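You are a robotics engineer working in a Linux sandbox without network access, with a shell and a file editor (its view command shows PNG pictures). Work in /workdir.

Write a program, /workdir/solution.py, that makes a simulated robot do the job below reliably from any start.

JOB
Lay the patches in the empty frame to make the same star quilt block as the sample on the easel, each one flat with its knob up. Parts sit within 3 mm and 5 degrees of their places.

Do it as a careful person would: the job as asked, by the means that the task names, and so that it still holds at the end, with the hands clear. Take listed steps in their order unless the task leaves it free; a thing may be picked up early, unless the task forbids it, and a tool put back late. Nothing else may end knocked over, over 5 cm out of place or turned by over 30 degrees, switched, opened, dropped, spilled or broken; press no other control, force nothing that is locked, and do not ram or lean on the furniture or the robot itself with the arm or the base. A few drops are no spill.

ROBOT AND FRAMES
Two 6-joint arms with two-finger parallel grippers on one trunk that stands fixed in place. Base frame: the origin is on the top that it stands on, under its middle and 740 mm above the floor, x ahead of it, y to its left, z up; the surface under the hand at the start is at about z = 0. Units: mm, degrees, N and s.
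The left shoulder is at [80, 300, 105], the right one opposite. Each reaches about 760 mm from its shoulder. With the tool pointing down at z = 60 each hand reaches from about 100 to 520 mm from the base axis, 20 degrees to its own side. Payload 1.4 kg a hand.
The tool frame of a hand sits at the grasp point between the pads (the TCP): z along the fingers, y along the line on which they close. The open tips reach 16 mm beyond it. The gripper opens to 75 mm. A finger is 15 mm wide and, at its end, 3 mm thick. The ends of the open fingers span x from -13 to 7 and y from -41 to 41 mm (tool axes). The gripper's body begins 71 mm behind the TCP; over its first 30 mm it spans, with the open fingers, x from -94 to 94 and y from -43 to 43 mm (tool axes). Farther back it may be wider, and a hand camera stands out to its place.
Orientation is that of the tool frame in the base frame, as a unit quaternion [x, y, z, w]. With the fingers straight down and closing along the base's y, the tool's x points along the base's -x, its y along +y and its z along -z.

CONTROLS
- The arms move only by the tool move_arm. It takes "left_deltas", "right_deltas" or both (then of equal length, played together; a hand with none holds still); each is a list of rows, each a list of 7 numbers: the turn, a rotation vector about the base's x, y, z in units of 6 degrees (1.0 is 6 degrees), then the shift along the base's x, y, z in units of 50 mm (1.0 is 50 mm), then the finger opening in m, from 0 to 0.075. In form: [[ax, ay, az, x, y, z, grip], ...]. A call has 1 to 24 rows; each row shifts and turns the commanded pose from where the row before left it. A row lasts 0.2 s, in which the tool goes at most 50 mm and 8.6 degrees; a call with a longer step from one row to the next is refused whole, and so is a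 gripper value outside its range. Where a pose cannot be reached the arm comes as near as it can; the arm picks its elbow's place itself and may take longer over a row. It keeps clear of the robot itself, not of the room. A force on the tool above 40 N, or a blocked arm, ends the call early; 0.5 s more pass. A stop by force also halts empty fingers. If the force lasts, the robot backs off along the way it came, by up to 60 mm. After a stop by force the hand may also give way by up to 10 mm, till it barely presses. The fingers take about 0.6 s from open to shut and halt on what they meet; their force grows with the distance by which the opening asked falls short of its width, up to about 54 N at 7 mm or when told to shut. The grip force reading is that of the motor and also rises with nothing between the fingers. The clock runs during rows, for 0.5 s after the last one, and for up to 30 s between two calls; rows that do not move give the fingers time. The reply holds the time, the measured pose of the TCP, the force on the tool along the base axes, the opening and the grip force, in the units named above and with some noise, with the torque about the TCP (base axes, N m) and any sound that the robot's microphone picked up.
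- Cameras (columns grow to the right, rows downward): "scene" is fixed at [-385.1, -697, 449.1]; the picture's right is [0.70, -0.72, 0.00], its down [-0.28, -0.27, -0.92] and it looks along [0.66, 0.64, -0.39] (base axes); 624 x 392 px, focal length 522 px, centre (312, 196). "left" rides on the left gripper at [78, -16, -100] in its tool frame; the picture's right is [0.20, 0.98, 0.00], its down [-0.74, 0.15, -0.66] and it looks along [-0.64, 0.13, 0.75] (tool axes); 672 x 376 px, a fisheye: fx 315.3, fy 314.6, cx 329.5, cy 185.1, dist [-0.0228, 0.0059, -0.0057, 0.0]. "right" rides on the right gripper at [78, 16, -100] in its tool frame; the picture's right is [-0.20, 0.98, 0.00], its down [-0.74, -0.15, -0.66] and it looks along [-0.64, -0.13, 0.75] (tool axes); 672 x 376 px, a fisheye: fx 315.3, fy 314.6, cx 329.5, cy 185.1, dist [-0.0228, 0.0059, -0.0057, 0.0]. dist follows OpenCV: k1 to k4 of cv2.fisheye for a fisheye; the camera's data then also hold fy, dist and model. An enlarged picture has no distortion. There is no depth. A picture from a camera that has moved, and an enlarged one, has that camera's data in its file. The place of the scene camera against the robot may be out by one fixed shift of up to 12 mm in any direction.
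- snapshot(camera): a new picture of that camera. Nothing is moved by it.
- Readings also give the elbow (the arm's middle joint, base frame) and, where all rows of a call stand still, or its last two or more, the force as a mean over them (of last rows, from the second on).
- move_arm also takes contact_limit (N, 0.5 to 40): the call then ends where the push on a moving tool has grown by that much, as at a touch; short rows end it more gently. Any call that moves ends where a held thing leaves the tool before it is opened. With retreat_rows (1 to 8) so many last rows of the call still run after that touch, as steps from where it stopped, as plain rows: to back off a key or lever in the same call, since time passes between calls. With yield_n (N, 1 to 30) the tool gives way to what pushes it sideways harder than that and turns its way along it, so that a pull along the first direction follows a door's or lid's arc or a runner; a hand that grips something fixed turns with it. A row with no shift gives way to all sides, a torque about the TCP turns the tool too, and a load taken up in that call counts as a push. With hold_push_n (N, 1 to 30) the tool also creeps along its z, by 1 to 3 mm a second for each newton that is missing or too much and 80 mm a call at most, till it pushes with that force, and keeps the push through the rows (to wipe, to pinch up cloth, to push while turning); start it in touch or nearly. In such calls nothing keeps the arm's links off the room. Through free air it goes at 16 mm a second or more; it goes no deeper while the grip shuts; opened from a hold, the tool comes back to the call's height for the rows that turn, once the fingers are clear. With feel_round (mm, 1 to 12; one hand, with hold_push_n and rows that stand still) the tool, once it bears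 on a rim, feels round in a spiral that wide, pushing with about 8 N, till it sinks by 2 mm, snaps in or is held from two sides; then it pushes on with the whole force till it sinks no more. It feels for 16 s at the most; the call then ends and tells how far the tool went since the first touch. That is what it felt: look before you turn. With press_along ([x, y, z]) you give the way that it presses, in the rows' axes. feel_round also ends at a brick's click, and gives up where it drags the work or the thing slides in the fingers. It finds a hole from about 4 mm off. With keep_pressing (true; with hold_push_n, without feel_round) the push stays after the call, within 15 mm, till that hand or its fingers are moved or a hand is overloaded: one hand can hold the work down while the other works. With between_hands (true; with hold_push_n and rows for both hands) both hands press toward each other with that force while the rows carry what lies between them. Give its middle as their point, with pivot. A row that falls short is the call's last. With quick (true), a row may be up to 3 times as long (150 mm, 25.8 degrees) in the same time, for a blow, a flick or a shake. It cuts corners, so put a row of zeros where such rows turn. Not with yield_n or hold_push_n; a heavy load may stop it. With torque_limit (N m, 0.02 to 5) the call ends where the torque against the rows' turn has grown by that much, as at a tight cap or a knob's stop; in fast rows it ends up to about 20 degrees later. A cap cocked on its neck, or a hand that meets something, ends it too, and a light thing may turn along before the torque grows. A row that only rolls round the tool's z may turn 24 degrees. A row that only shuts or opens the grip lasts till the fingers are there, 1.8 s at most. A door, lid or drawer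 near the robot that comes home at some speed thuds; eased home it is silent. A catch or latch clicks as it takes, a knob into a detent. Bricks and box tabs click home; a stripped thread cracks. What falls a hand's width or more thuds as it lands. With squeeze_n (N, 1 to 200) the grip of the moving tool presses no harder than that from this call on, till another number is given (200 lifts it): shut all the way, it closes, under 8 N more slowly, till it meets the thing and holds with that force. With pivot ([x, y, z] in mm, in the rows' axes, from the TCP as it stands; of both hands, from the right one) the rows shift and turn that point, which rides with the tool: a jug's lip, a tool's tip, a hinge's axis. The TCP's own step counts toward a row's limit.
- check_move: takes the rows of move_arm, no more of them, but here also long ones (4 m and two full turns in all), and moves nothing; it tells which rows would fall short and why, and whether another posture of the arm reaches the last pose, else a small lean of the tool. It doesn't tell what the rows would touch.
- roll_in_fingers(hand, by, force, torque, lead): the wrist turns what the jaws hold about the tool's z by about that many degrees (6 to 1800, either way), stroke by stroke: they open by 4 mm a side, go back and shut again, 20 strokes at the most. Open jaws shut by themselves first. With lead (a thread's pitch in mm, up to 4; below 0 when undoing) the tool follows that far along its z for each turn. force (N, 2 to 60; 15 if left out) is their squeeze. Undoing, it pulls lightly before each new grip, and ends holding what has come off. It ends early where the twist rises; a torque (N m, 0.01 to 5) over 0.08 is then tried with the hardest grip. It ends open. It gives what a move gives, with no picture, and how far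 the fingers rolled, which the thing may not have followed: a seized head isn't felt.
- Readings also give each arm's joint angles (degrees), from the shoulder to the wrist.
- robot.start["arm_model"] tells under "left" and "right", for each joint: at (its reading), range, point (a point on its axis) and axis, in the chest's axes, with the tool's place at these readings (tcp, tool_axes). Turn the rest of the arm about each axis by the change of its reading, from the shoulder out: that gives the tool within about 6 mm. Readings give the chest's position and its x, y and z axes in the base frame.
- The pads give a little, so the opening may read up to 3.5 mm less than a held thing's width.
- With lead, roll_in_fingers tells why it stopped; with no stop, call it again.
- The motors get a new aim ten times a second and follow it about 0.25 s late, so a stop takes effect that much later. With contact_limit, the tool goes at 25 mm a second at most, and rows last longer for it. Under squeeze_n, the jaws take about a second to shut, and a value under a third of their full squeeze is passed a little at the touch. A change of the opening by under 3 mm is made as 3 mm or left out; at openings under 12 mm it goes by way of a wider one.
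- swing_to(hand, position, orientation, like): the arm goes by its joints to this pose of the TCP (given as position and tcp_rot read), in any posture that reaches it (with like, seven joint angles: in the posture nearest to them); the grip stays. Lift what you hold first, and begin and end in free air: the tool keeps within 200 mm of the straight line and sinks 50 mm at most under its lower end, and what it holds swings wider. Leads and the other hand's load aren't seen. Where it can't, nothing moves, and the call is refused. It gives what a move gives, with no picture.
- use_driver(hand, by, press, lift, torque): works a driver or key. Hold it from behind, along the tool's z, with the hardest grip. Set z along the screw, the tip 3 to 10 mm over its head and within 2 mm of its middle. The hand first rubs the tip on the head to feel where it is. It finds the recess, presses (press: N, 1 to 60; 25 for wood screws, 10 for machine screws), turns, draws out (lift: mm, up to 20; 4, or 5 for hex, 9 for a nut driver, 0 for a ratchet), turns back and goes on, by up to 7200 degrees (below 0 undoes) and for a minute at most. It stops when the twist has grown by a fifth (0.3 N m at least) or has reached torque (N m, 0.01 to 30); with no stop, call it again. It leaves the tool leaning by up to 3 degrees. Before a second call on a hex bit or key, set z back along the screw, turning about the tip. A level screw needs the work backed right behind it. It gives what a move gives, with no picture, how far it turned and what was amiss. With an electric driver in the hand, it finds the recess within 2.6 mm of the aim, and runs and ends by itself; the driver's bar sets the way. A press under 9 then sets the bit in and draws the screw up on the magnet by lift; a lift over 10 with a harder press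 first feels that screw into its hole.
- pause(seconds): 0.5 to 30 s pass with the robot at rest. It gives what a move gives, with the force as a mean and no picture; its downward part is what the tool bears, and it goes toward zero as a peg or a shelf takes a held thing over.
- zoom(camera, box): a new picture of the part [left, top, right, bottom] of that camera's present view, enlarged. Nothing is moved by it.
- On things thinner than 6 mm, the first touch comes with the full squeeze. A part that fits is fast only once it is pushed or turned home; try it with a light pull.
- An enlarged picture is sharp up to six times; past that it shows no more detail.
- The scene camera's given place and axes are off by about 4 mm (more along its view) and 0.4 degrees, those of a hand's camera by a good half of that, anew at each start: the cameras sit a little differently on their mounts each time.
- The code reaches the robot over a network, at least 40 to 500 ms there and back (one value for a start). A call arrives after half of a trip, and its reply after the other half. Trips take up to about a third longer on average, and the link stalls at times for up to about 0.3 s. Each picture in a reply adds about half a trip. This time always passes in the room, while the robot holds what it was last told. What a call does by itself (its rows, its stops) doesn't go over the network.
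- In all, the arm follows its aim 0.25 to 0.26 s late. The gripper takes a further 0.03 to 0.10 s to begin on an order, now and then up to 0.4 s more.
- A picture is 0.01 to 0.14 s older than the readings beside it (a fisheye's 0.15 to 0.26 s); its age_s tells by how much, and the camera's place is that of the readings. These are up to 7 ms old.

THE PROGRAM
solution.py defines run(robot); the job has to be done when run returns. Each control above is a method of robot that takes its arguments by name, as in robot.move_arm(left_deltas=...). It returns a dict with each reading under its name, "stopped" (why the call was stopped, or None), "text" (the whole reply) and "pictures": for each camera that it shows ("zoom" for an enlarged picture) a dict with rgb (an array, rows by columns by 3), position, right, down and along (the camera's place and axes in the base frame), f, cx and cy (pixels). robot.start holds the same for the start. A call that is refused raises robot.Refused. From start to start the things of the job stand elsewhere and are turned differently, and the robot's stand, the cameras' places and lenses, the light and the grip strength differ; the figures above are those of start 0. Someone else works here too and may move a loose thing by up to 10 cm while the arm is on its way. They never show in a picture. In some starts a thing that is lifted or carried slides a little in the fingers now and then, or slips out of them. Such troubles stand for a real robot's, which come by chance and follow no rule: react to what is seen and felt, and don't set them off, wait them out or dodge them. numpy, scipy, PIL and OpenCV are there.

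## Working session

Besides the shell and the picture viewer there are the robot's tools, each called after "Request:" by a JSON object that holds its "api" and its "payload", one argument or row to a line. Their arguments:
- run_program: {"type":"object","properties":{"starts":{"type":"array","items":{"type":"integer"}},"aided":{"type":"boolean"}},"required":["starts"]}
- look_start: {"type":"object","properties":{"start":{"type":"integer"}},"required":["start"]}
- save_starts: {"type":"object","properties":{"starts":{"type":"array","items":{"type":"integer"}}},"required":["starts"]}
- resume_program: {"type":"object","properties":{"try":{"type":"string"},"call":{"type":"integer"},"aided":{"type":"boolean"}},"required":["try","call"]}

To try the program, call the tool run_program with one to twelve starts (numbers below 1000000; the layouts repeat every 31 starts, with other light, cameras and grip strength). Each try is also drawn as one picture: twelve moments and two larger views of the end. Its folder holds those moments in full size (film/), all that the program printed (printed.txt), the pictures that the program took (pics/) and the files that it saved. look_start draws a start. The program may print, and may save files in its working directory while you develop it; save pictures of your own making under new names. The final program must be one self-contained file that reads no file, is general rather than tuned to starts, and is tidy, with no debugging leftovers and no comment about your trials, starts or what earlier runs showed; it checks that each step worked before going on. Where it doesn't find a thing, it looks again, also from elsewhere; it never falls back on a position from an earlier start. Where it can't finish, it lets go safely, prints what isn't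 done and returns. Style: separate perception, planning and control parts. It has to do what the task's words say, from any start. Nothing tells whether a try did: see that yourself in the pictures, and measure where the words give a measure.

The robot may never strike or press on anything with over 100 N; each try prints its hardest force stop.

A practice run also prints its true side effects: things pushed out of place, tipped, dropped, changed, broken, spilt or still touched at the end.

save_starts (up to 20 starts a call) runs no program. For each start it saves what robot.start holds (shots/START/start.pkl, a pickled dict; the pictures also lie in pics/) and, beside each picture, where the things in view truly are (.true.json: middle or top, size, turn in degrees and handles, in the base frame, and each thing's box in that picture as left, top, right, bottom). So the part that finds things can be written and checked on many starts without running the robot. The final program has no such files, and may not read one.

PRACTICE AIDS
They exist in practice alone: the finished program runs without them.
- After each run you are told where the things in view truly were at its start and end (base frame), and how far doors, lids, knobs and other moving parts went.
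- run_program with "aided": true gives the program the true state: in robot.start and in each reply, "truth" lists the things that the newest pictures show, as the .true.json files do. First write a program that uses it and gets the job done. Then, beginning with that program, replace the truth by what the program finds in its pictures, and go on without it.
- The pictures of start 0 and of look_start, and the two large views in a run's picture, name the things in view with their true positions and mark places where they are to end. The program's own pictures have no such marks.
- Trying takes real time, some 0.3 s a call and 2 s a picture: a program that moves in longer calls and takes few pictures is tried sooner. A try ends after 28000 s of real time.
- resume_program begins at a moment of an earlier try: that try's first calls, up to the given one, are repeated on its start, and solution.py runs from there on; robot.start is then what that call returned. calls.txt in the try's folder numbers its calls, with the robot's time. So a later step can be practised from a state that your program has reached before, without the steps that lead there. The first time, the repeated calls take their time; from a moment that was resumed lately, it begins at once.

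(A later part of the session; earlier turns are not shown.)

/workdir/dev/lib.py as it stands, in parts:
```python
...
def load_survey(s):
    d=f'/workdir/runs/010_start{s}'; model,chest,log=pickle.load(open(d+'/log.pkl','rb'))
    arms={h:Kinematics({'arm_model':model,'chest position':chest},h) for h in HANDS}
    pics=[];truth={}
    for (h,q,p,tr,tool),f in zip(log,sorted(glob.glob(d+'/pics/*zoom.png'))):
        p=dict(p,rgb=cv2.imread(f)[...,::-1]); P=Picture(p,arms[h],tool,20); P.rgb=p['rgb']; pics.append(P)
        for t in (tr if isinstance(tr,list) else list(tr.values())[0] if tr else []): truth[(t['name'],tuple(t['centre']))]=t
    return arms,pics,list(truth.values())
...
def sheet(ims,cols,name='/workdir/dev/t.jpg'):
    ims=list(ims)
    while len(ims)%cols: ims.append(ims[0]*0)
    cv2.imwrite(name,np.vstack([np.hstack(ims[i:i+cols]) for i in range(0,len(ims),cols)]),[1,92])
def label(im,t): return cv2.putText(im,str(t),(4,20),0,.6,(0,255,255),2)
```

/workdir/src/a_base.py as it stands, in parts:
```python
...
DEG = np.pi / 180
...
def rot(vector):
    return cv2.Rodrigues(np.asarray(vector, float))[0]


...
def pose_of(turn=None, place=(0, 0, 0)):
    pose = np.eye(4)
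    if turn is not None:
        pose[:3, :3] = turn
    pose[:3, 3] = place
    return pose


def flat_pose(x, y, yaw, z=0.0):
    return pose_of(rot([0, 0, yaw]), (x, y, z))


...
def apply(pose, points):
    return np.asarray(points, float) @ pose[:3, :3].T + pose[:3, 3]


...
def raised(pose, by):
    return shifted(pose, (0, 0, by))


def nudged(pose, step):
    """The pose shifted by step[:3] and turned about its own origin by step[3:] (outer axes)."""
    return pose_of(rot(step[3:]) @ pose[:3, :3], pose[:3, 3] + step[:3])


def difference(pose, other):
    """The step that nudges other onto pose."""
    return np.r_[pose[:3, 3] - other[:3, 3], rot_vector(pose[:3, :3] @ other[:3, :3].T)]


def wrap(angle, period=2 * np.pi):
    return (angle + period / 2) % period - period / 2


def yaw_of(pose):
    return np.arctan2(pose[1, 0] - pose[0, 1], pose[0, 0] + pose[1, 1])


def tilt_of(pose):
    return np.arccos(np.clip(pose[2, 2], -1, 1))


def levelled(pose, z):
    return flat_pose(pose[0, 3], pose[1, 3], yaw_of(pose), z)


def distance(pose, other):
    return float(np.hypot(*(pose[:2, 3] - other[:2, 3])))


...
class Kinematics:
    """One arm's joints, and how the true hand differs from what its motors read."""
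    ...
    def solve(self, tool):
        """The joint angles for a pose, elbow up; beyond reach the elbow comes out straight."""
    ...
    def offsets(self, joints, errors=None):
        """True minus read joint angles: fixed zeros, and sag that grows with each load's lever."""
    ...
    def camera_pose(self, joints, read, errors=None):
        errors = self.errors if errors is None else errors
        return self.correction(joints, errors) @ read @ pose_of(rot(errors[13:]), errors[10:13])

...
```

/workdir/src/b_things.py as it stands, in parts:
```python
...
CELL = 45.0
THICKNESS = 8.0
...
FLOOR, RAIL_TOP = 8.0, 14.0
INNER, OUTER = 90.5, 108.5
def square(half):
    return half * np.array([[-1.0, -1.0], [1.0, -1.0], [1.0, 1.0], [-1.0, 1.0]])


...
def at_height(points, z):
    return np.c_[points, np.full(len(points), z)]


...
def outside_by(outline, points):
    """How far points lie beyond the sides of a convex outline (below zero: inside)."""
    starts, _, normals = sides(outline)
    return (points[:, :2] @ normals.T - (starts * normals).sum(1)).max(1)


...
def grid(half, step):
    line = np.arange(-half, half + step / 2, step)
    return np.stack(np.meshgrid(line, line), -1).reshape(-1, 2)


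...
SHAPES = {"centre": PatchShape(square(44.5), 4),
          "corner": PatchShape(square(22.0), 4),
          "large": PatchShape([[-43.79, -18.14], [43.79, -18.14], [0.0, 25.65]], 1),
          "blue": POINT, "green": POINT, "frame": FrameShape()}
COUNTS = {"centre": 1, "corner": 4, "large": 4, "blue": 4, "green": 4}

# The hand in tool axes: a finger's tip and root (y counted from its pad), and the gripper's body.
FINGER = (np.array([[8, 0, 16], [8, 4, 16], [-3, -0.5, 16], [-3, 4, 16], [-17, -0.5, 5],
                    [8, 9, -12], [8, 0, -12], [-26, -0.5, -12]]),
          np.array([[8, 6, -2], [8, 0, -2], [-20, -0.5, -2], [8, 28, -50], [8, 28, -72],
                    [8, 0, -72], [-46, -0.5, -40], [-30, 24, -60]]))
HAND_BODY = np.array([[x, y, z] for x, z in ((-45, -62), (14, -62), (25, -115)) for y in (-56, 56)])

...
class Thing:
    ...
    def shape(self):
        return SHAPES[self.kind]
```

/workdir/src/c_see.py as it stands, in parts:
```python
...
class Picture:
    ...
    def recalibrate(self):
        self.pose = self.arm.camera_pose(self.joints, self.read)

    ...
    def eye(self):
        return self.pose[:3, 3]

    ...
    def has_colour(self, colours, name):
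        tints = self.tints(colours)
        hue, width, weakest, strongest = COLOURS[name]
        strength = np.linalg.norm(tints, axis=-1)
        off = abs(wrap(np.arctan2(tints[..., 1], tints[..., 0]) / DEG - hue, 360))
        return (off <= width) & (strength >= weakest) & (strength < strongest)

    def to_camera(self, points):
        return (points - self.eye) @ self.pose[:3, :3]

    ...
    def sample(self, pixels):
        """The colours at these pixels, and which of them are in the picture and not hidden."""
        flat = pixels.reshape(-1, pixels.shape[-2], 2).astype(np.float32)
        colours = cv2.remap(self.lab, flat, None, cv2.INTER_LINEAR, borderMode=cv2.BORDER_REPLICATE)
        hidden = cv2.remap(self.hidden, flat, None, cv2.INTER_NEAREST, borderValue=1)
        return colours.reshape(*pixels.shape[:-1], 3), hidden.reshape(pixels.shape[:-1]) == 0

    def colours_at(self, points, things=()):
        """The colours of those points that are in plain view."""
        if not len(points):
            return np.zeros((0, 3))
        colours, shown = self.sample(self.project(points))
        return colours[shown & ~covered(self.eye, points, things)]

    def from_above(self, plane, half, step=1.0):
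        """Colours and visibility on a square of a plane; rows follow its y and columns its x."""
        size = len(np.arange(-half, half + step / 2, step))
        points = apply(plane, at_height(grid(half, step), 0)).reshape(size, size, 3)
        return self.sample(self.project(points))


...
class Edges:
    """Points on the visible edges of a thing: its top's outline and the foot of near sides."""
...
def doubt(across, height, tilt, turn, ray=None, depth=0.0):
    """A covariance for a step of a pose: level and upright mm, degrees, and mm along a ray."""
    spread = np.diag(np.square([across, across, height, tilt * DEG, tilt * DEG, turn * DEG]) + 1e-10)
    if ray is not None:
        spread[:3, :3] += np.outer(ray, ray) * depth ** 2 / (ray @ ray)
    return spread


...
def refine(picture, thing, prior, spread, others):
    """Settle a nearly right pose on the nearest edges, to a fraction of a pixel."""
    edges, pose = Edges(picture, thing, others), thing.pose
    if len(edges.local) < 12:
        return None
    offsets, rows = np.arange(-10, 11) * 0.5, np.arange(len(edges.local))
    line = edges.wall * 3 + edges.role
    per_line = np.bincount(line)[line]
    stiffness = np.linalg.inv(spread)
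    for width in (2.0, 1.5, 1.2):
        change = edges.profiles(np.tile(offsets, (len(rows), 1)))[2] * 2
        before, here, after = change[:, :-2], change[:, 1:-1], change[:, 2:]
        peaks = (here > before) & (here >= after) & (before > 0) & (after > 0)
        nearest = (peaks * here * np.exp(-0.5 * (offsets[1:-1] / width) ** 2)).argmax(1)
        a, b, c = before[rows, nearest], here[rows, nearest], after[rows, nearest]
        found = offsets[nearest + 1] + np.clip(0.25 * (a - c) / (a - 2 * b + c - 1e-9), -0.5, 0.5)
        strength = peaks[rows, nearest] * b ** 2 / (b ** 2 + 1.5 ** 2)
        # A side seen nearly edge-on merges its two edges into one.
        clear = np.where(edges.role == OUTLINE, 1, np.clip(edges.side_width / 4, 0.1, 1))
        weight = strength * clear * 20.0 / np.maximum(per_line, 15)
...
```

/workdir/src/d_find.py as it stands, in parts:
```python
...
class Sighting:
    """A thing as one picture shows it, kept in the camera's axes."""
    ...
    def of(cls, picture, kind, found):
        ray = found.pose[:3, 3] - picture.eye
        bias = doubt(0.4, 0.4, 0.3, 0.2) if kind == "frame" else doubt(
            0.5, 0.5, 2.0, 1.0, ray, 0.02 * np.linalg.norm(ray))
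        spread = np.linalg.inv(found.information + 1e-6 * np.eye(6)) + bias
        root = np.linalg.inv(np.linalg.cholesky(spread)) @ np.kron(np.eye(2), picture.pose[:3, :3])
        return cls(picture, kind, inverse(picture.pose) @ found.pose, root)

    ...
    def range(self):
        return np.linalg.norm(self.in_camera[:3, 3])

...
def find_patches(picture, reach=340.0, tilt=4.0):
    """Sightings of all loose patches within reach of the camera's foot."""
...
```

```bash
cd /workdir && python3 - <<'E'
s=open('src/b_things.py').read()
s=s.replace("HAND_BODY = np.array([[x, y, z] for x, z in ((-45, -62), (14, -62), (25, -115)) for y in (-56, 56)])","HAND_BODY = np.array([[x, y, z] for x, z in ((-30, -66), (12, -66), (12, -125)) for y in (-50, 50)])")
open('src/b_things.py','w').write(s)
E
cat >> src/d_find.py <<'E'


def is_same(thing, kind, pose, gate):
    turned = abs(wrap(yaw_of(pose) - yaw_of(thing.pose), thing.shape.period))
    return thing.kind == kind and distance(thing.pose, pose) < gate and turned < 20 * DEG


def group(sightings, gate):
    """Tell which sightings show the same thing; the gate is a share of their range."""
    things = []
    for sighting in sorted(sightings, key=lambda s: s.range):
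        pose = sighting.on_table
        same = [t for t in things if is_same(t, sighting.kind, pose, gate * sighting.range)]
        if not same:
            same = [Thing(sighting.kind, pose)]
            things += same
        sighting.thing = min(same, key=lambda t: distance(t.pose, pose))
    return things


def adjust(arms, things, sightings, rounds=5):
    """Fit the arms' errors, each picture's own play and the things' places to all sightings."""
    pictures = list(dict.fromkeys(s.picture for s in sightings))
    play = np.r_[[0.9] * 3, [0.25 * DEG] * 3]
    sizes, places = [], {}
    for owners, size in ((arms, Kinematics.ERROR_SIZES), (pictures, play), (things, [1e3] * 3)):
        for owner in owners:
            places[owner] = slice(len(sizes), len(sizes) + len(size))
            sizes += list(size)
    values, stiffness = np.zeros(len(sizes)), 1 / np.square(sizes)
    for arm in arms:
        values[places[arm]] = arm.errors
    for round_ in range(rounds):
        by_errors = {}
        for picture in pictures:
            picture.recalibrate()
            by_errors[picture] = np.array([
                difference(picture.arm.camera_pose(picture.joints, picture.read,
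                                                   picture.arm.errors + step), picture.pose)
                for step in np.eye(len(Kinematics.ERROR_SIZES)) * 1e-3]).T * 1e3
            picture.pose = nudged(picture.pose, values[places[picture]])
        normal, pull = np.diag(stiffness), -stiffness * values
        for s in sightings:
            seen, pose = s.picture.pose @ s.in_camera, s.thing.pose
            turn = yaw_of(seen) - yaw_of(pose)
            pose = pose @ flat_pose(0, 0, turn - wrap(turn, s.thing.shape.period))
            whiten = s.root @ np.kron(np.eye(2), s.picture.pose[:3, :3].T)
            by_camera = -np.eye(6)
            by_camera[:3, 3:] = -np.cross(np.eye(3), seen[:3, 3] - s.picture.eye).T
            slopes = np.zeros((6, len(sizes)))
            slopes[:, places[s.thing]] = whiten[:, [0, 1, 5]]
            slopes[:, places[s.picture]] = whiten @ by_camera
            slopes[:, places[s.picture.arm]] = whiten @ by_camera @ by_errors[s.picture]
            miss = whiten @ difference(seen, pose)
            weight = 1 / (1 + miss @ miss / (12 + 400 / 5 ** round_))
            normal += weight * slopes.T @ slopes
            pull += weight * slopes.T @ miss
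        step = np.linalg.solve(normal, pull)
        values += step
        for arm in arms:
            arm.errors = values[places[arm]].copy()
        for thing in things:
            x, y, yaw = step[places[thing]]
            thing.pose, values[places[thing]] = nudged(thing.pose, np.array([x, y, 0, 0, 0, yaw])), 0
    for picture in pictures:
        picture.recalibrate()
        picture.pose = nudged(picture.pose, values[places[picture]])


MAP = flat_pose(250, 0, 0)
MAP_HALF, MAP_STEP = 800.0, 4.0


def table_views(pictures, z, reach):
    """For each picture, its colours on the map of the table and where they count."""
    places = grid(MAP_HALF, MAP_STEP) + MAP[:2, 3]
    for picture in pictures:
        colours, shown = picture.from_above(raised(MAP, z), MAP_HALF, MAP_STEP)
        near = np.linalg.norm(places - picture.eye[:2], axis=1).reshape(shown.shape) < reach
        yield picture, colours, shown & near


def find_frame(pictures):
    """The rough pose of the brown square with a pale inside, or None."""
    votes = brown = pale = 0
    for picture, colours, shown in table_views(pictures, RAIL_TOP, 380):
        votes = votes + shown
        brown = brown + (shown & picture.has_colour(colours, "frame"))
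        pale = pale + (shown & picture.has_colour(colours, "large"))
    brown, pale = (np.float32(count / np.maximum(votes, 1)) for count in (brown, pale))
    points, best = grid(172, MAP_STEP), (0.35, None)
    for yaw in np.arange(-45, 45, 3) * DEG:
        ring = abs(points @ rot([0, 0, yaw])[:2, :2]).max(1).reshape(int(len(points) ** 0.5), -1)
        rails, inside = (ring > INNER) & (ring < OUTER), ring < INNER - 5
        beyond = (ring > OUTER + 5) & (ring < OUTER + 14)
        score = cv2.filter2D(brown, -1, np.float32(rails / rails.sum() - beyond / beyond.sum() / 2))
        score -= 1 - cv2.filter2D(pale, -1, np.float32(inside / inside.sum()))
        _, top, _, place = cv2.minMaxLoc(score)
        if top > best[0]:
            best = top, flat_pose(*(np.array(place) * MAP_STEP - MAP_HALF + MAP[:2, 3]), yaw)
    return best[1]


def chart(arms, pictures):
    """Calibrate the arms on the pictures; give the frame (or None) and the loose patches."""
    for tilt, gates in ((4.0, (0.22, 0.14, 0.08)), (1.0, (0.08, 0.06))):
        sightings = [s for picture in pictures for s in find_patches(picture, tilt=tilt)]
        for gate in gates:
            chosen = [s for s in sightings if gate < 0.2 or s.range < 290]
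            adjust(arms, group(chosen, gate), chosen)
            for picture in set(pictures) - {s.picture for s in chosen}:
                picture.recalibrate()
    frame = Thing("frame", find_frame(pictures))
    if frame.pose is None:
        frame = None
    for picture in pictures if frame else ():
        if distance(picture.pose, frame.pose) < 380:
            found = fit(picture, frame, doubt(3.5, 3.0, 1.0, 1.5))
            if found and found.support > 0.8 and found.shown > 0.35:
                sightings.append(Sighting.of(picture, "frame", found))
    things = group(sightings, 0.07)
    adjust(arms, things, sightings)
    things.sort(key=lambda thing: -sum(1 / s.range for s in sightings if s.thing is thing))
    frame = next((thing for thing in things if thing.kind == "frame"), None)
    patches = []
    for thing in things:
        alike = sum(patch.kind == thing.kind for patch in patches)
        if alike < COUNTS.get(thing.kind, 0) and all(
                distance(thing.pose, patch.pose) > 25 for patch in patches):
            patches.append(thing)
    return frame, patches
E
cat >> dev/lib.py <<'E'
KIND={'centre patch':'centre','corner patch':'corner','large triangle patch':'large','blue point patch':'blue','green point patch':'green','empty frame':'frame'}
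def true_candidates(t):
    """true poses (knob origin) that a truth entry may mean"""
    k=KIND.get(t['name'])
    if k is None: return k,[]
    x,y,z=t['centre']; yaw=t['yaw']*DEG; z0=t['foot_top_z'][0]
    if k in('centre','corner','frame'): return k,[flat_pose(x,y,yaw,z0)]
    off={'large':(0,-3.6)}.get(k,(-8.6,-8.6)); n=2 if k=='large' else 4
    return k,[flat_pose(x,y,yaw+i*2*np.pi/n,z0)@flat_pose(*off,0) for i in range(n)]
def true_error(thing,truth):
    best=None
    for t in truth:
        k,c=true_candidates(t)
        if k!=thing.kind: continue
        for T in c:
            dy=wrap(yaw_of(thing.pose)-yaw_of(T),thing.shape.period)/DEG
            e=np.r_[thing.pose[:3,3]-T[:3,3],dy]
            if best is None or np.linalg.norm(e)<np.linalg.norm(best): best=e
    return best
E
cat > dev/t10.py <<'E'
exec(open('dev/lib.py').read())
for s in map(int,sys.argv[1:]):
    arms,pics,truth=load_survey(s); t=time.time()
    frame,patches=chart(list(arms.values()),pics)
    print('start',s,len(patches),round(time.time()-t),'s frame',frame and (frame.pose[:2,3],round(yaw_of(frame.pose)/DEG,1),true_error(frame,truth)))
    for a in arms.values(): print('  ',a.errors[:10]/DEG,a.errors[10:13],a.errors[13:]/DEG)
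    print('  ',[(p.kind[:2],*true_error(p,truth)[[0,1,3]].round().astype(int).tolist()) for p in patches])
    pickle.dump(([a.errors for a in arms.values()],[P.pose for P in pics],frame and frame.pose,[(p.kind,p.pose) for p in patches]),open(f'dev/chart{s}.pkl','wb'))
E
python3 dev/t10.py 14 13 4 11 1 20
```

```text
start 14 17 19 s frame (array([ 301.14, -208.3 ]), np.float64(-1.3), array([-8.86, -8.3 ,  0.  , -1.25]))
   [ 1.95  0.17  0.18 -1.52  0.64  1.42 -0.01  0.02  0.03  0.16] [1.53 0.72 0.79] [-0.06  0.06 -0.07]
   [-0.35 -0.23  1.08  1.58  1.78 -2.73  0.22 -0.02  0.09  0.31] [-1.67  0.28  0.22] [0.24 0.11 0.15]
   [('gr', -3, -6, -2), ('gr', 0, -6, -2), ('co', -5, -8, -1), ('co', -12, -8, -2), ('bl', -12, -5, -1), ('la', 1, -9, -2), ('gr', -13, -10, -1), ('co', -4, -10, -1), ('la', -15, -7, -2), ('bl', -10, -5, -1), ('bl', -16, -9, -1), ('la', -13, -11, -1), ('co', -16, -13, -2), ('ce', -6, -14, -1), ('la', -17, -11, -1), ('bl', -6, -4, -1), ('gr', -17, -8, -1)]
start 13 16 22 s frame (array([306.98,   3.45]), np.float64(-0.1), None)
   [ 0.58 -0.53  0.7  -0.32  1.54 -1.74  0.41 -0.03  0.07  0.21] [ 1.04 -0.71 -0.32] [ 0.04 -0.07 -0.09]
   [-0.39 -0.06  0.23  0.44 -1.77  2.21  0.08  0.01  0.04  0.2 ] [-0.93  0.23  0.21] [-0.23 -0.16 -0.03]
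   [('co', -3, 4, 0), ('gr', -2, 3, 0), ('bl', -3, 3, 0), ('co', -2, 3, 0), ('co', -3, 3, 0), ('gr', -3, 3, 0), ('gr', -3, 3, 0), ('ce', -3, 4, 0), ('bl', -3, 3, 0), ('bl', -2, 3, 0), ('bl', -3, 3, 0), ('la', -5, 3, 0), ('gr', -5, 3, 0), ('la', -8, 1, 0), ('la', -4, 3, 0), ('la', -4, 2, 0)]
start 4 17 21 s frame (array([309.61, -91.92]), np.float64(1.8), None)
   [-1.38 -0.17  1.17  1.59 -0.13 -1.79  0.2   0.    0.11  0.38] [0.05 2.34 2.  ] [-0.21 -0.11 -0.08]
   [ 1.47 -0.4   0.14 -1.62 -1.71 -2.69  0.29 -0.02  0.03  0.09] [-0.63 -0.53  0.01] [0.07 0.13 0.1 ]
   [('gr', -5, 7, 1), ('bl', 5, 9, 2), ('gr', -8, 7, 2), ('co', 4, 11, 1), ('co', -15, 10, 2), ('la', 7, 13, 1), ('ce', -7, 12, 2), ('bl', -10, 5, 1), ('la', 8, 4, 2), ('bl', 11, 12, 2), ('la', -12, 12, 2), ('la', 0, 14, 2), ('gr', 11, 3, 1), ('gr', 8, 16, 2), ('bl', -8, 16, 2), ('co', -5, 15, 2), ('co', 1, 0, 2)]
start 11 16 18 s frame (array([ 306.82, -300.47]), np.float64(0.3), None)
   [ 0.53 -0.37  0.65  0.48  1.08 -0.78  0.16 -0.02  0.06  0.19] [-1.61 -1.49 -1.19] [ 0.15 -0.08  0.06]
   [ 0.69  0.03 -0.07  0.65  0.74 -1.38  0.28  0.   -0.    0.2 ] [ 1.11 -0.13 -0.56] [ 0.15  0.08 -0.03]
   [('gr', -4, 0, 0), ('co', -4, 2, 0), ('bl', -3, -2, 0), ('bl', -2, -1, 1), ('gr', -5, 3, 0), ('gr', -2, 0, 1), ('bl', -5, 2, 0), ('la', -3, 1, 0), ('co', -5, 2, 0), ('bl', -4, 0, 0), ('la', -1, -6, 1), ('ce', -5, 1, 0), ('la', -6, 5, 0), ('la', -1, -1, 1), ('gr', -3, -4, 0), ('co', -183, -38, 15)]
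start 1 17 19 s frame (array([301.16, 199.92]), np.float64(0.4), None)
   [-0.42 -0.49  1.6   0.52 -0.11  2.88  0.37 -0.03  0.12  0.14] [ 0.98 -0.23  0.04] [ 0.25 -0.13 -0.23]
   [ 0.75 -0.56  1.    0.19  1.7   2.39  0.16 -0.03  0.09  0.23] [0.77 1.33 1.67] [0.12 0.19 0.17]
   [('bl', -8, -1, 1), ('bl', -6, 1, 1), ('co', -9, -72, -23), ('gr', -10, 0, 0), ('gr', -10, 0, 0), ('gr', -8, 1, 1), ('co', -12, 0, 1), ('bl', -10, -1, 0), ('co', -8, 0, 0), ('la', -10, 1, 0), ('ce', -11, 1, 0), ('bl', -10, 2, 0), ('la', -10, -2, 0), ('gr', -8, -3, 0), ('co', -9, 2, 0), ('la', -7, 0, 0), ('la', -11, 1, 0)]
start 20 15 18 s frame (array([ 312.23, -294.96]), np.float64(0.5), None)
   [-0.75 -0.83  0.93 -0.12 -0.97 -0.59  0.28 -0.05  0.07 -0.03] [ 0.09 -0.64  0.18] [-0.1  -0.11 -0.09]
   [ 0.34  0.27 -0.4  -0.22 -0.82  2.76  0.2   0.02 -0.02  0.17] [-0.39 -0.74 -0.8 ] [ 0.13 -0.05  0.03]
   [('gr', 2, 6, 0), ('co', 0, 4, 0), ('gr', -1, 3, 1), ('co', -219, 2, 16), ('bl', 2, 4, 1), ('co', 2, 8, 1), ('ce', 0, 7, 0), ('gr', 5, 4, 1), ('bl', 0, 6, 1), ('la', 5, 6, 0), ('la', 1, 6, 1), ('co', -1, 4, 0), ('gr', 7, 3, 0), ('la', 0, 6, 1), ('la', 3, 9, 1)]
```

```bash
cd /workdir && cat > dev/t11.py <<'E'
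exec(open('dev/lib.py').read())
import inspect
src=open('src/d_find.py').read(); src=src[src.index('def adjust('):src.index('MAP = ')]
src=src.replace('def adjust(arms, things, sightings, rounds=5)','def adj(arms, things, sightings, rounds=5,ts=1e3)').replace('[1e3] * 3','[ts,ts,ts/30]').replace("thing.pose, values[places[thing]] = nudged(thing.pose, np.array([x, y, 0, 0, 0, yaw])), 0","thing.pose = nudged(thing.pose, np.array([x, y, 0, 0, 0, yaw]))")
src=src.replace("        for s in sightings:\n","        M=[]\n        for s in sightings:\n").replace("            weight = 1 /","            M.append(miss@miss)\n            weight = 1 /")
src+="    pl=np.array([values[places[p]] for p in pictures]); print('chi data',np.sum(12*np.log1p(np.array(M)/12)).round(),len(M),'play',((pl/play)**2).sum().round(),pl.std(0)*[1,1,1,57,57,57],'arm',[((a.errors/Kinematics.ERROR_SIZES)**2).sum().round(1) for a in arms]); return np.sqrt(np.diag(np.linalg.inv(normal)))[:32]\n"
exec(src)
for s in map(int,sys.argv[1:]):
    arms,pics,truth=load_survey(s); A=list(arms.values())
    E,poses,fr,pa=pickle.load(open(f'dev/chart{s}.pkl','rb'))
    for a,e in zip(A,E): a.errors=e
    for P,T in zip(pics,poses): P.pose=T
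    S=[x for P in pics for x in find_patches(P,tilt=1.)]
    things=group(S,.07); sd=adj(A,things,S,12)
    for a in A: print('  ',a.errors[:10]/DEG,a.errors[10:13],a.errors[13:]/DEG)
    print('sd',sd[16:26]/DEG,sd[26:29])
    keep=[]
    for t in things:
        e=true_error(t,truth)
        if np.linalg.norm(e)<30: t.pose=flat_pose(*(t.pose[:2,3]-e[:2]),yaw_of(t.pose)-e[3]*DEG); keep.append(t)
    S=[x for x in S if x.thing in keep]; adj(A,keep,S,12,.5)
    for a in A: print('  ',a.errors[:10]/DEG,a.errors[10:13],a.errors[13:]/DEG)
    for k in COUNTS:
        d=[(x.range/np.linalg.norm(x.thing.pose[:3,3]-x.picture.eye)-1)*100 for x in S if x.kind==k and x.range<260]
        if d: print(k,len(d),np.round(np.median(d),2),np.round(np.std(d),2),end=' | ')
    print()
E
python3 dev/t11.py 14 4 1 13
```

```text
chi data 37.0 72 play 18.0 [0.33 0.26 0.23 0.1  0.11 0.11] arm [np.float64(6.2), np.float64(6.2)]
   [ 2.01 -0.06  0.42 -1.59  0.44  1.35  0.15  0.01  0.05  0.19] [1.22 0.45 0.63] [-0.15  0.14  0.02]
   [-0.27 -0.39  1.38  1.52  1.88 -2.74  0.29 -0.01  0.13  0.27] [-1.71  0.23  0.55] [0.18 0.17 0.21]
sd [0.25 0.52 0.66 0.46 0.19 0.35 0.29 0.39 0.39 0.34] [0.98 1.35 1.53]
chi data 86.0 71 play 235.0 [1.27 1.4  0.6  0.46 0.32 0.17] arm [np.float64(5.0), np.float64(17.2)]
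   [ 0.51 -0.49  0.87 -1.45  0.62  1.34  0.42 -0.01  0.09  0.18] [1.46 0.72 1.23] [-0.31  0.12 -0.02]
   [ 0.95  1.77 -0.86  1.13  1.39 -2.72 -0.8   0.08 -0.1  -0.07] [-1.36 -1.69 -2.87] [ 0.67 -0.17 -0.13]
corner 6 -1.09 0.39 | large 2 -1.08 0.15 | blue 9 -1.57 0.89 | green 7 -0.25 0.79 | 
chi data 45.0 77 play 19.0 [0.31 0.24 0.28 0.11 0.11 0.09] arm [np.float64(8.8), np.float64(5.5)]
   [-1.68 -0.23  1.22  1.61 -0.41 -1.88  0.27 -0.    0.12  0.39] [-0.07  2.05  1.82] [-0.29 -0.    0.03]
   [ 1.27 -0.54  0.31 -1.7  -1.89 -2.83  0.41 -0.02  0.05  0.12] [-0.45 -0.6   0.15] [-0.    0.07  0.03]
sd [0.28 0.54 0.69 0.48 0.22 0.35 0.3  0.39 0.39 0.33] [0.99 1.4  1.54]
chi data 112.0 77 play 170.0 [1.16 1.2  0.69 0.36 0.28 0.18] arm [np.float64(11.5), np.float64(11.1)]
   [-0.14  1.57 -0.98  1.35  0.05 -2.02 -0.73  0.1  -0.07  0.18] [-1.35  1.86  0.31] [ 0.54 -0.26 -0.12]
   [-0.28 -1.62  1.34 -1.57 -1.62 -2.72  0.77 -0.09  0.14  0.28] [-0.68 -0.55  0.66] [-0.42  0.16  0.12]
centre 1 -1.05 0.0 | corner 4 -0.28 0.46 | large 4 -0.92 0.38 | blue 10 -1.29 0.71 | green 7 -1.34 0.53 | 
chi data 22.0 63 play 20.0 [0.29 0.25 0.3  0.12 0.11 0.12] arm [np.float64(6.4), np.float64(4.3)]
   [-0.37 -0.81  2.1   0.42 -0.11  2.82  0.42 -0.04  0.17  0.2 ] [ 0.62 -0.43  0.68] [ 0.15 -0.13 -0.2 ]
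   [ 0.96 -0.06  0.64  0.55  1.47  2.45  0.22  0.    0.06  0.21] [0.76 1.4  1.26] [0.04 0.08 0.08]
sd [0.31 0.66 0.77 0.59 0.27 0.41 0.34 0.39 0.39 0.35] [1.23 1.47 1.62]
chi data 44.0 56 play 214.0 [0.87 1.32 0.6  0.47 0.3  0.14] arm [np.float64(9.9), np.float64(3.9)]
   [-0.34  1.01  0.14  0.06 -0.06  2.69 -0.49  0.04 -0.02 -0.09] [ 0.5  -2.58 -1.91] [ 0.59 -0.02 -0.07]
   [ 0.05  0.67 -0.32  0.37  1.67  2.19 -0.14  0.04 -0.03  0.12] [1.03 0.97 0.29] [0.21 0.25 0.21]
centre 1 0.06 0.0 | corner 2 0.09 0.13 | large 2 -0.54 0.07 | blue 6 -0.55 0.42 | green 6 -0.17 0.32 | 
chi data 26.0 67 play 18.0 [0.26 0.15 0.47 0.07 0.12 0.08] arm [np.float64(3.2), np.float64(4.3)]
   [ 0.42 -0.53  0.76 -0.28  1.41 -1.86  0.4  -0.02  0.08  0.2 ] [ 0.52 -0.99 -0.43] [-0.1  -0.01 -0.  ]
   [-0.46 -0.    0.15  0.62 -1.9   2.18  0.31  0.02  0.04  0.18] [-0.37  0.46  0.45] [-0.25 -0.26 -0.16]
sd [0.28 0.59 0.73 0.51 0.24 0.37 0.32 0.39 0.39 0.34] [1.07 1.4  1.55]
chi data 47.0 63 play 65.0 [0.43 0.57 0.62 0.2  0.18 0.11] arm [np.float64(3.0), np.float64(2.1)]
   [ 0.85 -0.13  0.19 -0.35  1.25 -1.51  0.14 -0.01  0.02  0.12] [ 0.93 -0.87 -1.02] [0.15 0.16 0.13]
   [-1.    0.04 -0.1   0.36 -1.62  1.78 -0.03  0.02  0.01  0.1 ] [ 0.2   0.13 -0.1 ] [-0.03 -0.05 -0.03]
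centre 1 -0.7 0.0 | corner 7 -1.04 0.27 | large 1 -1.05 0.0 | blue 8 -1.09 0.5 | green 5 -1.04 0.21 | 
```

```bash
cd /workdir && cat > dev/t12.py <<'E'
exec(open('dev/t11.py').read().split('for s in map')[0])
GAM=[1]
def profiles(self, offsets):
    across = self.pixels[:, None] + offsets[..., None] * self.normals[:, None]
    along = (self.normals[:, ::-1] * [1, -1] * np.maximum(0.5 * self.scale, 1)[:, None])[:, None]
    colours, shown = self.picture.sample(across)
    mean = (colours + sum(self.picture.sample(across + k * along)[0] for k in (-1, 1))) / 3
    change = np.linalg.norm(np.gradient(mean, axis=1), axis=2)
    if offsets.shape[1]<30:
        L=mean[...,0]+16; change*=(L/L.mean(1,keepdims=True))**(GAM[0]-1)
    shown = cv2.erode(shown.astype(np.uint8), np.ones((1, 5), np.uint8)) > 0
    return colours, shown, change * shown
Edges.profiles=profiles
for s in map(int,sys.argv[1:]):
    arms,pics,truth=load_survey(s); A=list(arms.values())
    E,poses,fr,pa=pickle.load(open(f'dev/chart{s}.pkl','rb'))
    for a,e in zip(A,E): a.errors=e
    for P,T in zip(pics,poses): P.pose=T
    S0=[x for P in pics for x in find_patches(P,tilt=1.)]
    for P in pics:
        if distance(P.pose,fr)<380:
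            f=fit(P,Thing('frame',fr),doubt(2,2,.5,.5))
            if f and f.support>.8 and f.shown>.35: S0.append(Sighting.of(P,'frame',f))
    for g in (1,1.5,2,2.5):
        GAM[0]=g; S=[]
        for x in S0:
            T=x.picture.pose@x.in_camera; f=refine(x.picture,Thing(x.kind,T),levelled(T,T[2,3]),doubt(5,5,.5,3),[]); S.append(Sighting.of(x.picture,x.kind,f))
        things=group(S,.07); print(s,g,end=' '); adj(A,things,S,6)
        for k in list(COUNTS)+['frame']:
            d=[(x.range/np.linalg.norm(x.thing.pose[:3,3]-x.picture.eye)-1)*100 for x in S if x.kind==k and x.range<280]
            if d: print('   ',k,len(d),np.round(np.median(d),2),np.round(np.std(d),2),end=' | ')
        print()
E
python3 dev/t12.py 14 4 1 13 | cut -c1-200
```

```text
14 1 chi data 65.0 83 play 29.0 [0.25 0.34 0.35 0.16 0.13 0.13] arm [np.float64(5.8), np.float64(5.9)]
    corner 6 -1.81 0.44 |     large 4 -1.23 0.37 |     blue 10 -1.82 0.63 |     green 11 -1.35 0.94 |     frame 8 0.07 0.08 | 
14 1.5 chi data 49.0 83 play 29.0 [0.22 0.31 0.35 0.16 0.12 0.13] arm [np.float64(5.6), np.float64(5.8)]
    corner 6 -1.22 0.33 |     large 4 -0.86 0.19 |     blue 10 -1.57 0.46 |     green 10 -0.79 0.84 |     frame 8 0.04 0.08 | 
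14 2 chi data 37.0 83 play 28.0 [0.2  0.3  0.35 0.17 0.11 0.13] arm [np.float64(5.4), np.float64(5.6)]
    corner 6 -0.7 0.25 |     large 5 -0.54 0.39 |     blue 10 -1.34 0.33 |     green 10 -0.51 0.53 |     frame 8 0.04 0.08 | 
14 2.5 chi data 34.0 83 play 27.0 [0.2  0.28 0.37 0.17 0.1  0.13] arm [np.float64(5.2), np.float64(5.5)]
    corner 6 -0.24 0.2 |     large 5 -0.34 0.31 |     blue 10 -0.92 0.33 |     green 10 -0.12 0.56 |     frame 8 0.02 0.09 | 
4 1 chi data 54.0 86 play 27.0 [0.31 0.25 0.36 0.15 0.12 0.11] arm [np.float64(7.6), np.float64(5.8)]
    centre 2 -0.12 0.2 |     corner 8 -0.27 0.53 |     large 7 -0.76 0.22 |     blue 12 -0.65 0.44 |     green 10 -1.09 0.34 |     frame 3 0.03 0.03 | 
4 1.5 chi data 45.0 86 play 27.0 [0.29 0.24 0.38 0.15 0.11 0.1 ] arm [np.float64(7.3), np.float64(5.4)]
    centre 2 0.17 0.17 |     corner 8 0.14 0.42 |     large 7 -0.32 0.2 |     blue 12 -0.22 0.46 |     green 10 -0.63 0.21 |     frame 3 -0.03 0.02 | 
4 2 chi data 44.0 86 play 27.0 [0.27 0.25 0.4  0.15 0.11 0.11] arm [np.float64(7.1), np.float64(5.2)]
    centre 1 0.53 0.0 |     corner 8 0.45 0.4 |     large 7 -0.08 0.24 |     blue 11 -0.0 0.46 |     green 10 -0.34 0.31 |     frame 3 -0.02 0.03 | 
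4 2.5 chi data 47.0 86 play 28.0 [0.26 0.25 0.42 0.16 0.1  0.11] arm [np.float64(7.0), np.float64(4.9)]
    centre 1 0.69 0.0 |     corner 7 0.69 0.43 |     large 6 0.06 0.28 |     blue 11 0.18 0.49 |     green 10 0.01 0.41 |     frame 3 -0.0 0.04 | 
1 1 chi data 45.0 73 play 37.0 [0.38 0.35 0.39 0.17 0.12 0.17] arm [np.float64(4.9), np.float64(5.6)]
    centre 1 0.58 0.0 |     corner 4 -1.6 0.49 |     large 2 -1.39 0.82 |     blue 12 -0.86 0.62 |     green 7 -0.5 0.69 |     frame 7 0.04 0.34 | 
1 1.5 chi data 45.0 73 play 39.0 [0.38 0.36 0.4  0.17 0.12 0.18] arm [np.float64(4.6), np.float64(5.9)]
    centre 1 0.78 0.0 |     corner 4 -1.34 0.62 |     large 2 -1.09 0.94 |     blue 12 -0.69 0.61 |     green 6 0.01 0.61 |     frame 7 0.03 0.47 | 
1 2 chi data 50.0 73 play 40.0 [0.38 0.36 0.41 0.18 0.12 0.18] arm [np.float64(4.4), np.float64(6.2)]
    centre 1 0.93 0.0 |     corner 3 -1.22 0.85 |     large 2 -0.82 1.04 |     blue 12 -0.52 0.66 |     green 6 0.49 0.64 |     frame 7 0.03 0.57 | 
1 2.5 chi data 55.0 73 play 41.0 [0.39 0.38 0.42 0.19 0.13 0.18] arm [np.float64(4.3), np.float64(6.3)]
    centre 1 1.02 0.0 |     corner 3 -1.08 0.96 |     large 2 -0.59 1.12 |     blue 12 -0.18 0.64 |     green 6 0.83 0.66 |     frame 7 0.04 0.68 | 
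13 1 chi data 41.0 76 play 27.0 [0.24 0.23 0.51 0.13 0.13 0.1 ] arm [np.float64(3.4), np.float64(2.9)]
    centre 1 -0.13 0.0 |     corner 9 -0.62 0.4 |     large 1 -0.74 0.0 |     blue 14 -0.81 0.62 |     green 7 -0.33 0.43 |     frame 2 -0.08 0.04 | 
13 1.5 chi data 39.0 76 play 29.0 [0.23 0.23 0.55 0.14 0.13 0.1 ] arm [np.float64(3.1), np.float64(2.7)]
    centre 1 0.1 0.0 |     corner 9 -0.3 0.3 |     large 1 -0.61 0.0 |     blue 14 -0.35 0.58 |     green 7 -0.15 0.22 |     frame 2 -0.09 0.01 | 
13 2 chi data 42.0 76 play 31.0 [0.23 0.24 0.59 0.15 0.12 0.11] arm [np.float64(2.9), np.float64(2.6)]
    centre 1 0.24 0.0 |     corner 9 -0.04 0.26 |     large 1 -0.49 0.0 |     blue 13 -0.09 0.66 |     green 7 0.2 0.19 |     frame 2 -0.11 0.0 | 
13 2.5 chi data 47.0 76 play 32.0 [0.23 0.25 0.63 0.15 0.12 0.1 ] arm [np.float64(2.7), np.float64(2.5)]
    centre 1 0.34 0.0 |     corner 9 0.16 0.27 |     large 1 -0.38 0.0 |     blue 13 0.17 0.71 |     green 7 0.65 0.29 |     frame 2 -0.12 0.01 | 
```

```bash
cd /workdir && python3 - <<'E'
s=open('src/c_see.py').read()
s=s.replace('''        change = edges.profiles(np.tile(offsets, (len(rows), 1)))[2] * 2
''','''        colours, _, change = edges.profiles(np.tile(offsets, (len(rows), 1)))
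        # Blur mixes light, not lightness, so the true edge lies toward the brighter side.
        light = colours[..., 0] + 16
        change *= 2 * light / light.mean(1, keepdims=True)
''')
open('src/c_see.py','w').write(s)
s=open('src/b_things.py').read()
s=s.replace('''# The hand in tool axes''','''

def star_places():
    """The kind and the pose in the frame of each patch of the block; None for a star's point."""
    middle = 1.5 * CELL
    places = [("centre", flat_pose(0, 0, 0, FLOOR))]
    for side in range(4):
        turn = flat_pose(0, 0, side * np.pi / 2, FLOOR)
        inset = 13.18
        places += [("corner", turn @ flat_pose(middle, middle, 0)),
                   ("large", turn @ flat_pose(2 * CELL - 18.64, 0, np.pi / 2)),
                   (None, turn @ flat_pose(CELL + inset, inset - CELL, 0)),
                   (None, turn @ flat_pose(CELL + inset, CELL - inset, -np.pi / 2))]
    return places


# The hand in tool axes''')
s=s.replace('"green": 4}\n\n\n\ndef','"green": 4}\n\n\ndef')
open('src/b_things.py','w').write(s)
E
cat >> src/d_find.py <<'E'


def red_squares(picture):
    """Poses of the red squares in a picture, with x toward their upper side."""
    red = np.uint8(picture.has_colour(picture.lab, "centre") & (picture.hidden == 0))
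    red = cv2.morphologyEx(red, cv2.MORPH_OPEN, np.ones((3, 3), np.uint8))
    lens = np.array([[picture.focal, 0, picture.centre[0]], [0, picture.focal, picture.centre[1]],
                     [0, 0, 1]])
    for contour in cv2.findContours(red, cv2.RETR_EXTERNAL, cv2.CHAIN_APPROX_SIMPLE)[0]:
        hull = cv2.convexHull(contour)
        corners = cv2.approxPolyDP(hull, 0.05 * cv2.arcLength(hull, True), True)
        if cv2.contourArea(hull) < 500 or len(corners) != 4:
            continue
        model = at_height(SHAPES["centre"].outline, THICKNESS)
        _, turns, places, _ = cv2.solvePnPGeneric(model, np.float64(corners[::-1]), lens, None,
                                                  flags=cv2.SOLVEPNP_IPPE)
        for turn, place in zip(turns, places):
            pose = picture.pose @ pose_of(rot(turn), place[:, 0])
            quarters = [pose @ flat_pose(0, 0, k * np.pi / 2) for k in range(4)]
            yield max(quarters, key=lambda quarter: quarter[2, 0])


def read_sample(picture):
    """The sample's pose and, for each place, how much bluer than green it shows; or None."""
    best = None
    for pose in red_squares(picture):
        if not (20 * DEG < tilt_of(pose) < 100 * DEG and pose[2, 3] > 50):
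            continue
        pose, agree, blueness = pose @ flat_pose(0, 0, 0, -FLOOR), [], []
        for kind, place in star_places():
            shape = SHAPES[kind or "blue"]
            patch = Thing(kind or "blue", pose @ place)
            face = shape.face[outside_by(shape.outline, shape.face) < -4]
            colours = picture.colours_at(apply(patch.pose, face), [patch])
            share = {name: picture.has_colour(colours, name).sum() / len(face) for name in COUNTS}
            blueness.append(0.0 if kind else share["blue"] - share["green"])
            if len(colours) > 0.4 * len(face):
                wanted = share[kind] if kind else 2 * (share["blue"] + share["green"])
                agree.append(wanted * len(face) / len(colours) > 0.4)
        if len(agree) >= 9 and np.mean(agree) > 0.85 and (not best or sum(agree) > best[0]):
            best = sum(agree), pose, np.array(blueness)
    return best and best[1:]
E
cat >> dev/lib.py <<'E'
def load_chart(s):
    arms,pics,truth=load_survey(s)
    E,poses,fr,pa=pickle.load(open(f'/workdir/dev/chart{s}.pkl','rb'))
    for a,e in zip(arms.values(),E): a.errors=e
    for P,T in zip(pics,poses): P.pose=T
    return arms,pics,truth,(None if fr is None else Thing('frame',fr)),[Thing(*p) for p in pa]
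def mosaic(pics,things,step=2.,z=4):
    g=grid(800,step)+MAP[:2,3]; n=int(len(g)**.5); best=np.full((n,n),520.); im=np.zeros((n,n,3),np.float32)
    for P in pics:
        c,sh=P.from_above(raised(MAP,z),800,step); d=np.linalg.norm(g-P.eye[:2],axis=1).reshape(n,n)
        sh&=P.to_camera(at_height(g,0))[:,2].reshape(n,n)>10
        m=sh&(d<best); best[m]=d[m]; im[m]=c[m]
    im=np.ascontiguousarray((cv2.cvtColor(im,cv2.COLOR_LAB2BGR)**.8*255).astype(np.uint8))
    for t in things:
        p=(apply(t.pose,at_height(t.shape.outline,0))[:,:2]-MAP[:2,3]+800)/step
        cv2.polylines(im,[(p*16).astype(np.int32)],True,(255,0,255),1,cv2.LINE_AA,4)
    return np.ascontiguousarray(im.transpose(1,0,2)[::-1,::-1][int(300/step):int(1150/step)])
E
cat > dev/t13.py <<'E'
exec(open('dev/lib.py').read())
ims=[]
for s in map(int,sys.argv[1:]):
    arms,pics,truth,frame,patches=load_chart(s)
    ims.append(label(mosaic(pics,patches+[frame],1.7),s))
    for i,P in enumerate(pics):
        r=read_sample(P)
        if r: print(s,i,r[0][:3,3].round(),r[0][:3,2],r[1][[3,4,7,8,11,12,15,16]])
sheet(ims,2)
E
python3 dev/t13.py 14 13 4 11 1 20
```

```text
13 9 [652. -50. 131.] [-0.87  0.11  0.48] [-0.33  0.22 -0.24  0.23 -0.31  0.15 -0.26  0.18]
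13 11 [649. -45. 132.] [-0.86  0.13  0.49] [-0.35  0.27 -0.15  0.26 -0.5   0.17 -0.46  0.32]
13 20 [657. -39. 131.] [-0.91  0.26  0.33] [-0.09  0.04 -0.26  0.28 -0.5   0.19 -0.13  0.  ]
4 9 [ 678. -122.  131.] [-0.88 -0.06  0.47] [-0.37  0.32 -0.32  0.29 -0.21  0.38 -0.36  0.38]
11 15 [ 681. -341.  133.] [-0.42  0.9   0.14] [ 0.18  0.35 -0.42  0.32 -0.29 -0.18  0.    0.  ]
1 20 [676. 231. 130.] [-0.89 -0.03  0.46] [-0.41  0.44 -0.26  0.38 -0.4   0.27 -0.4   0.4 ]
```

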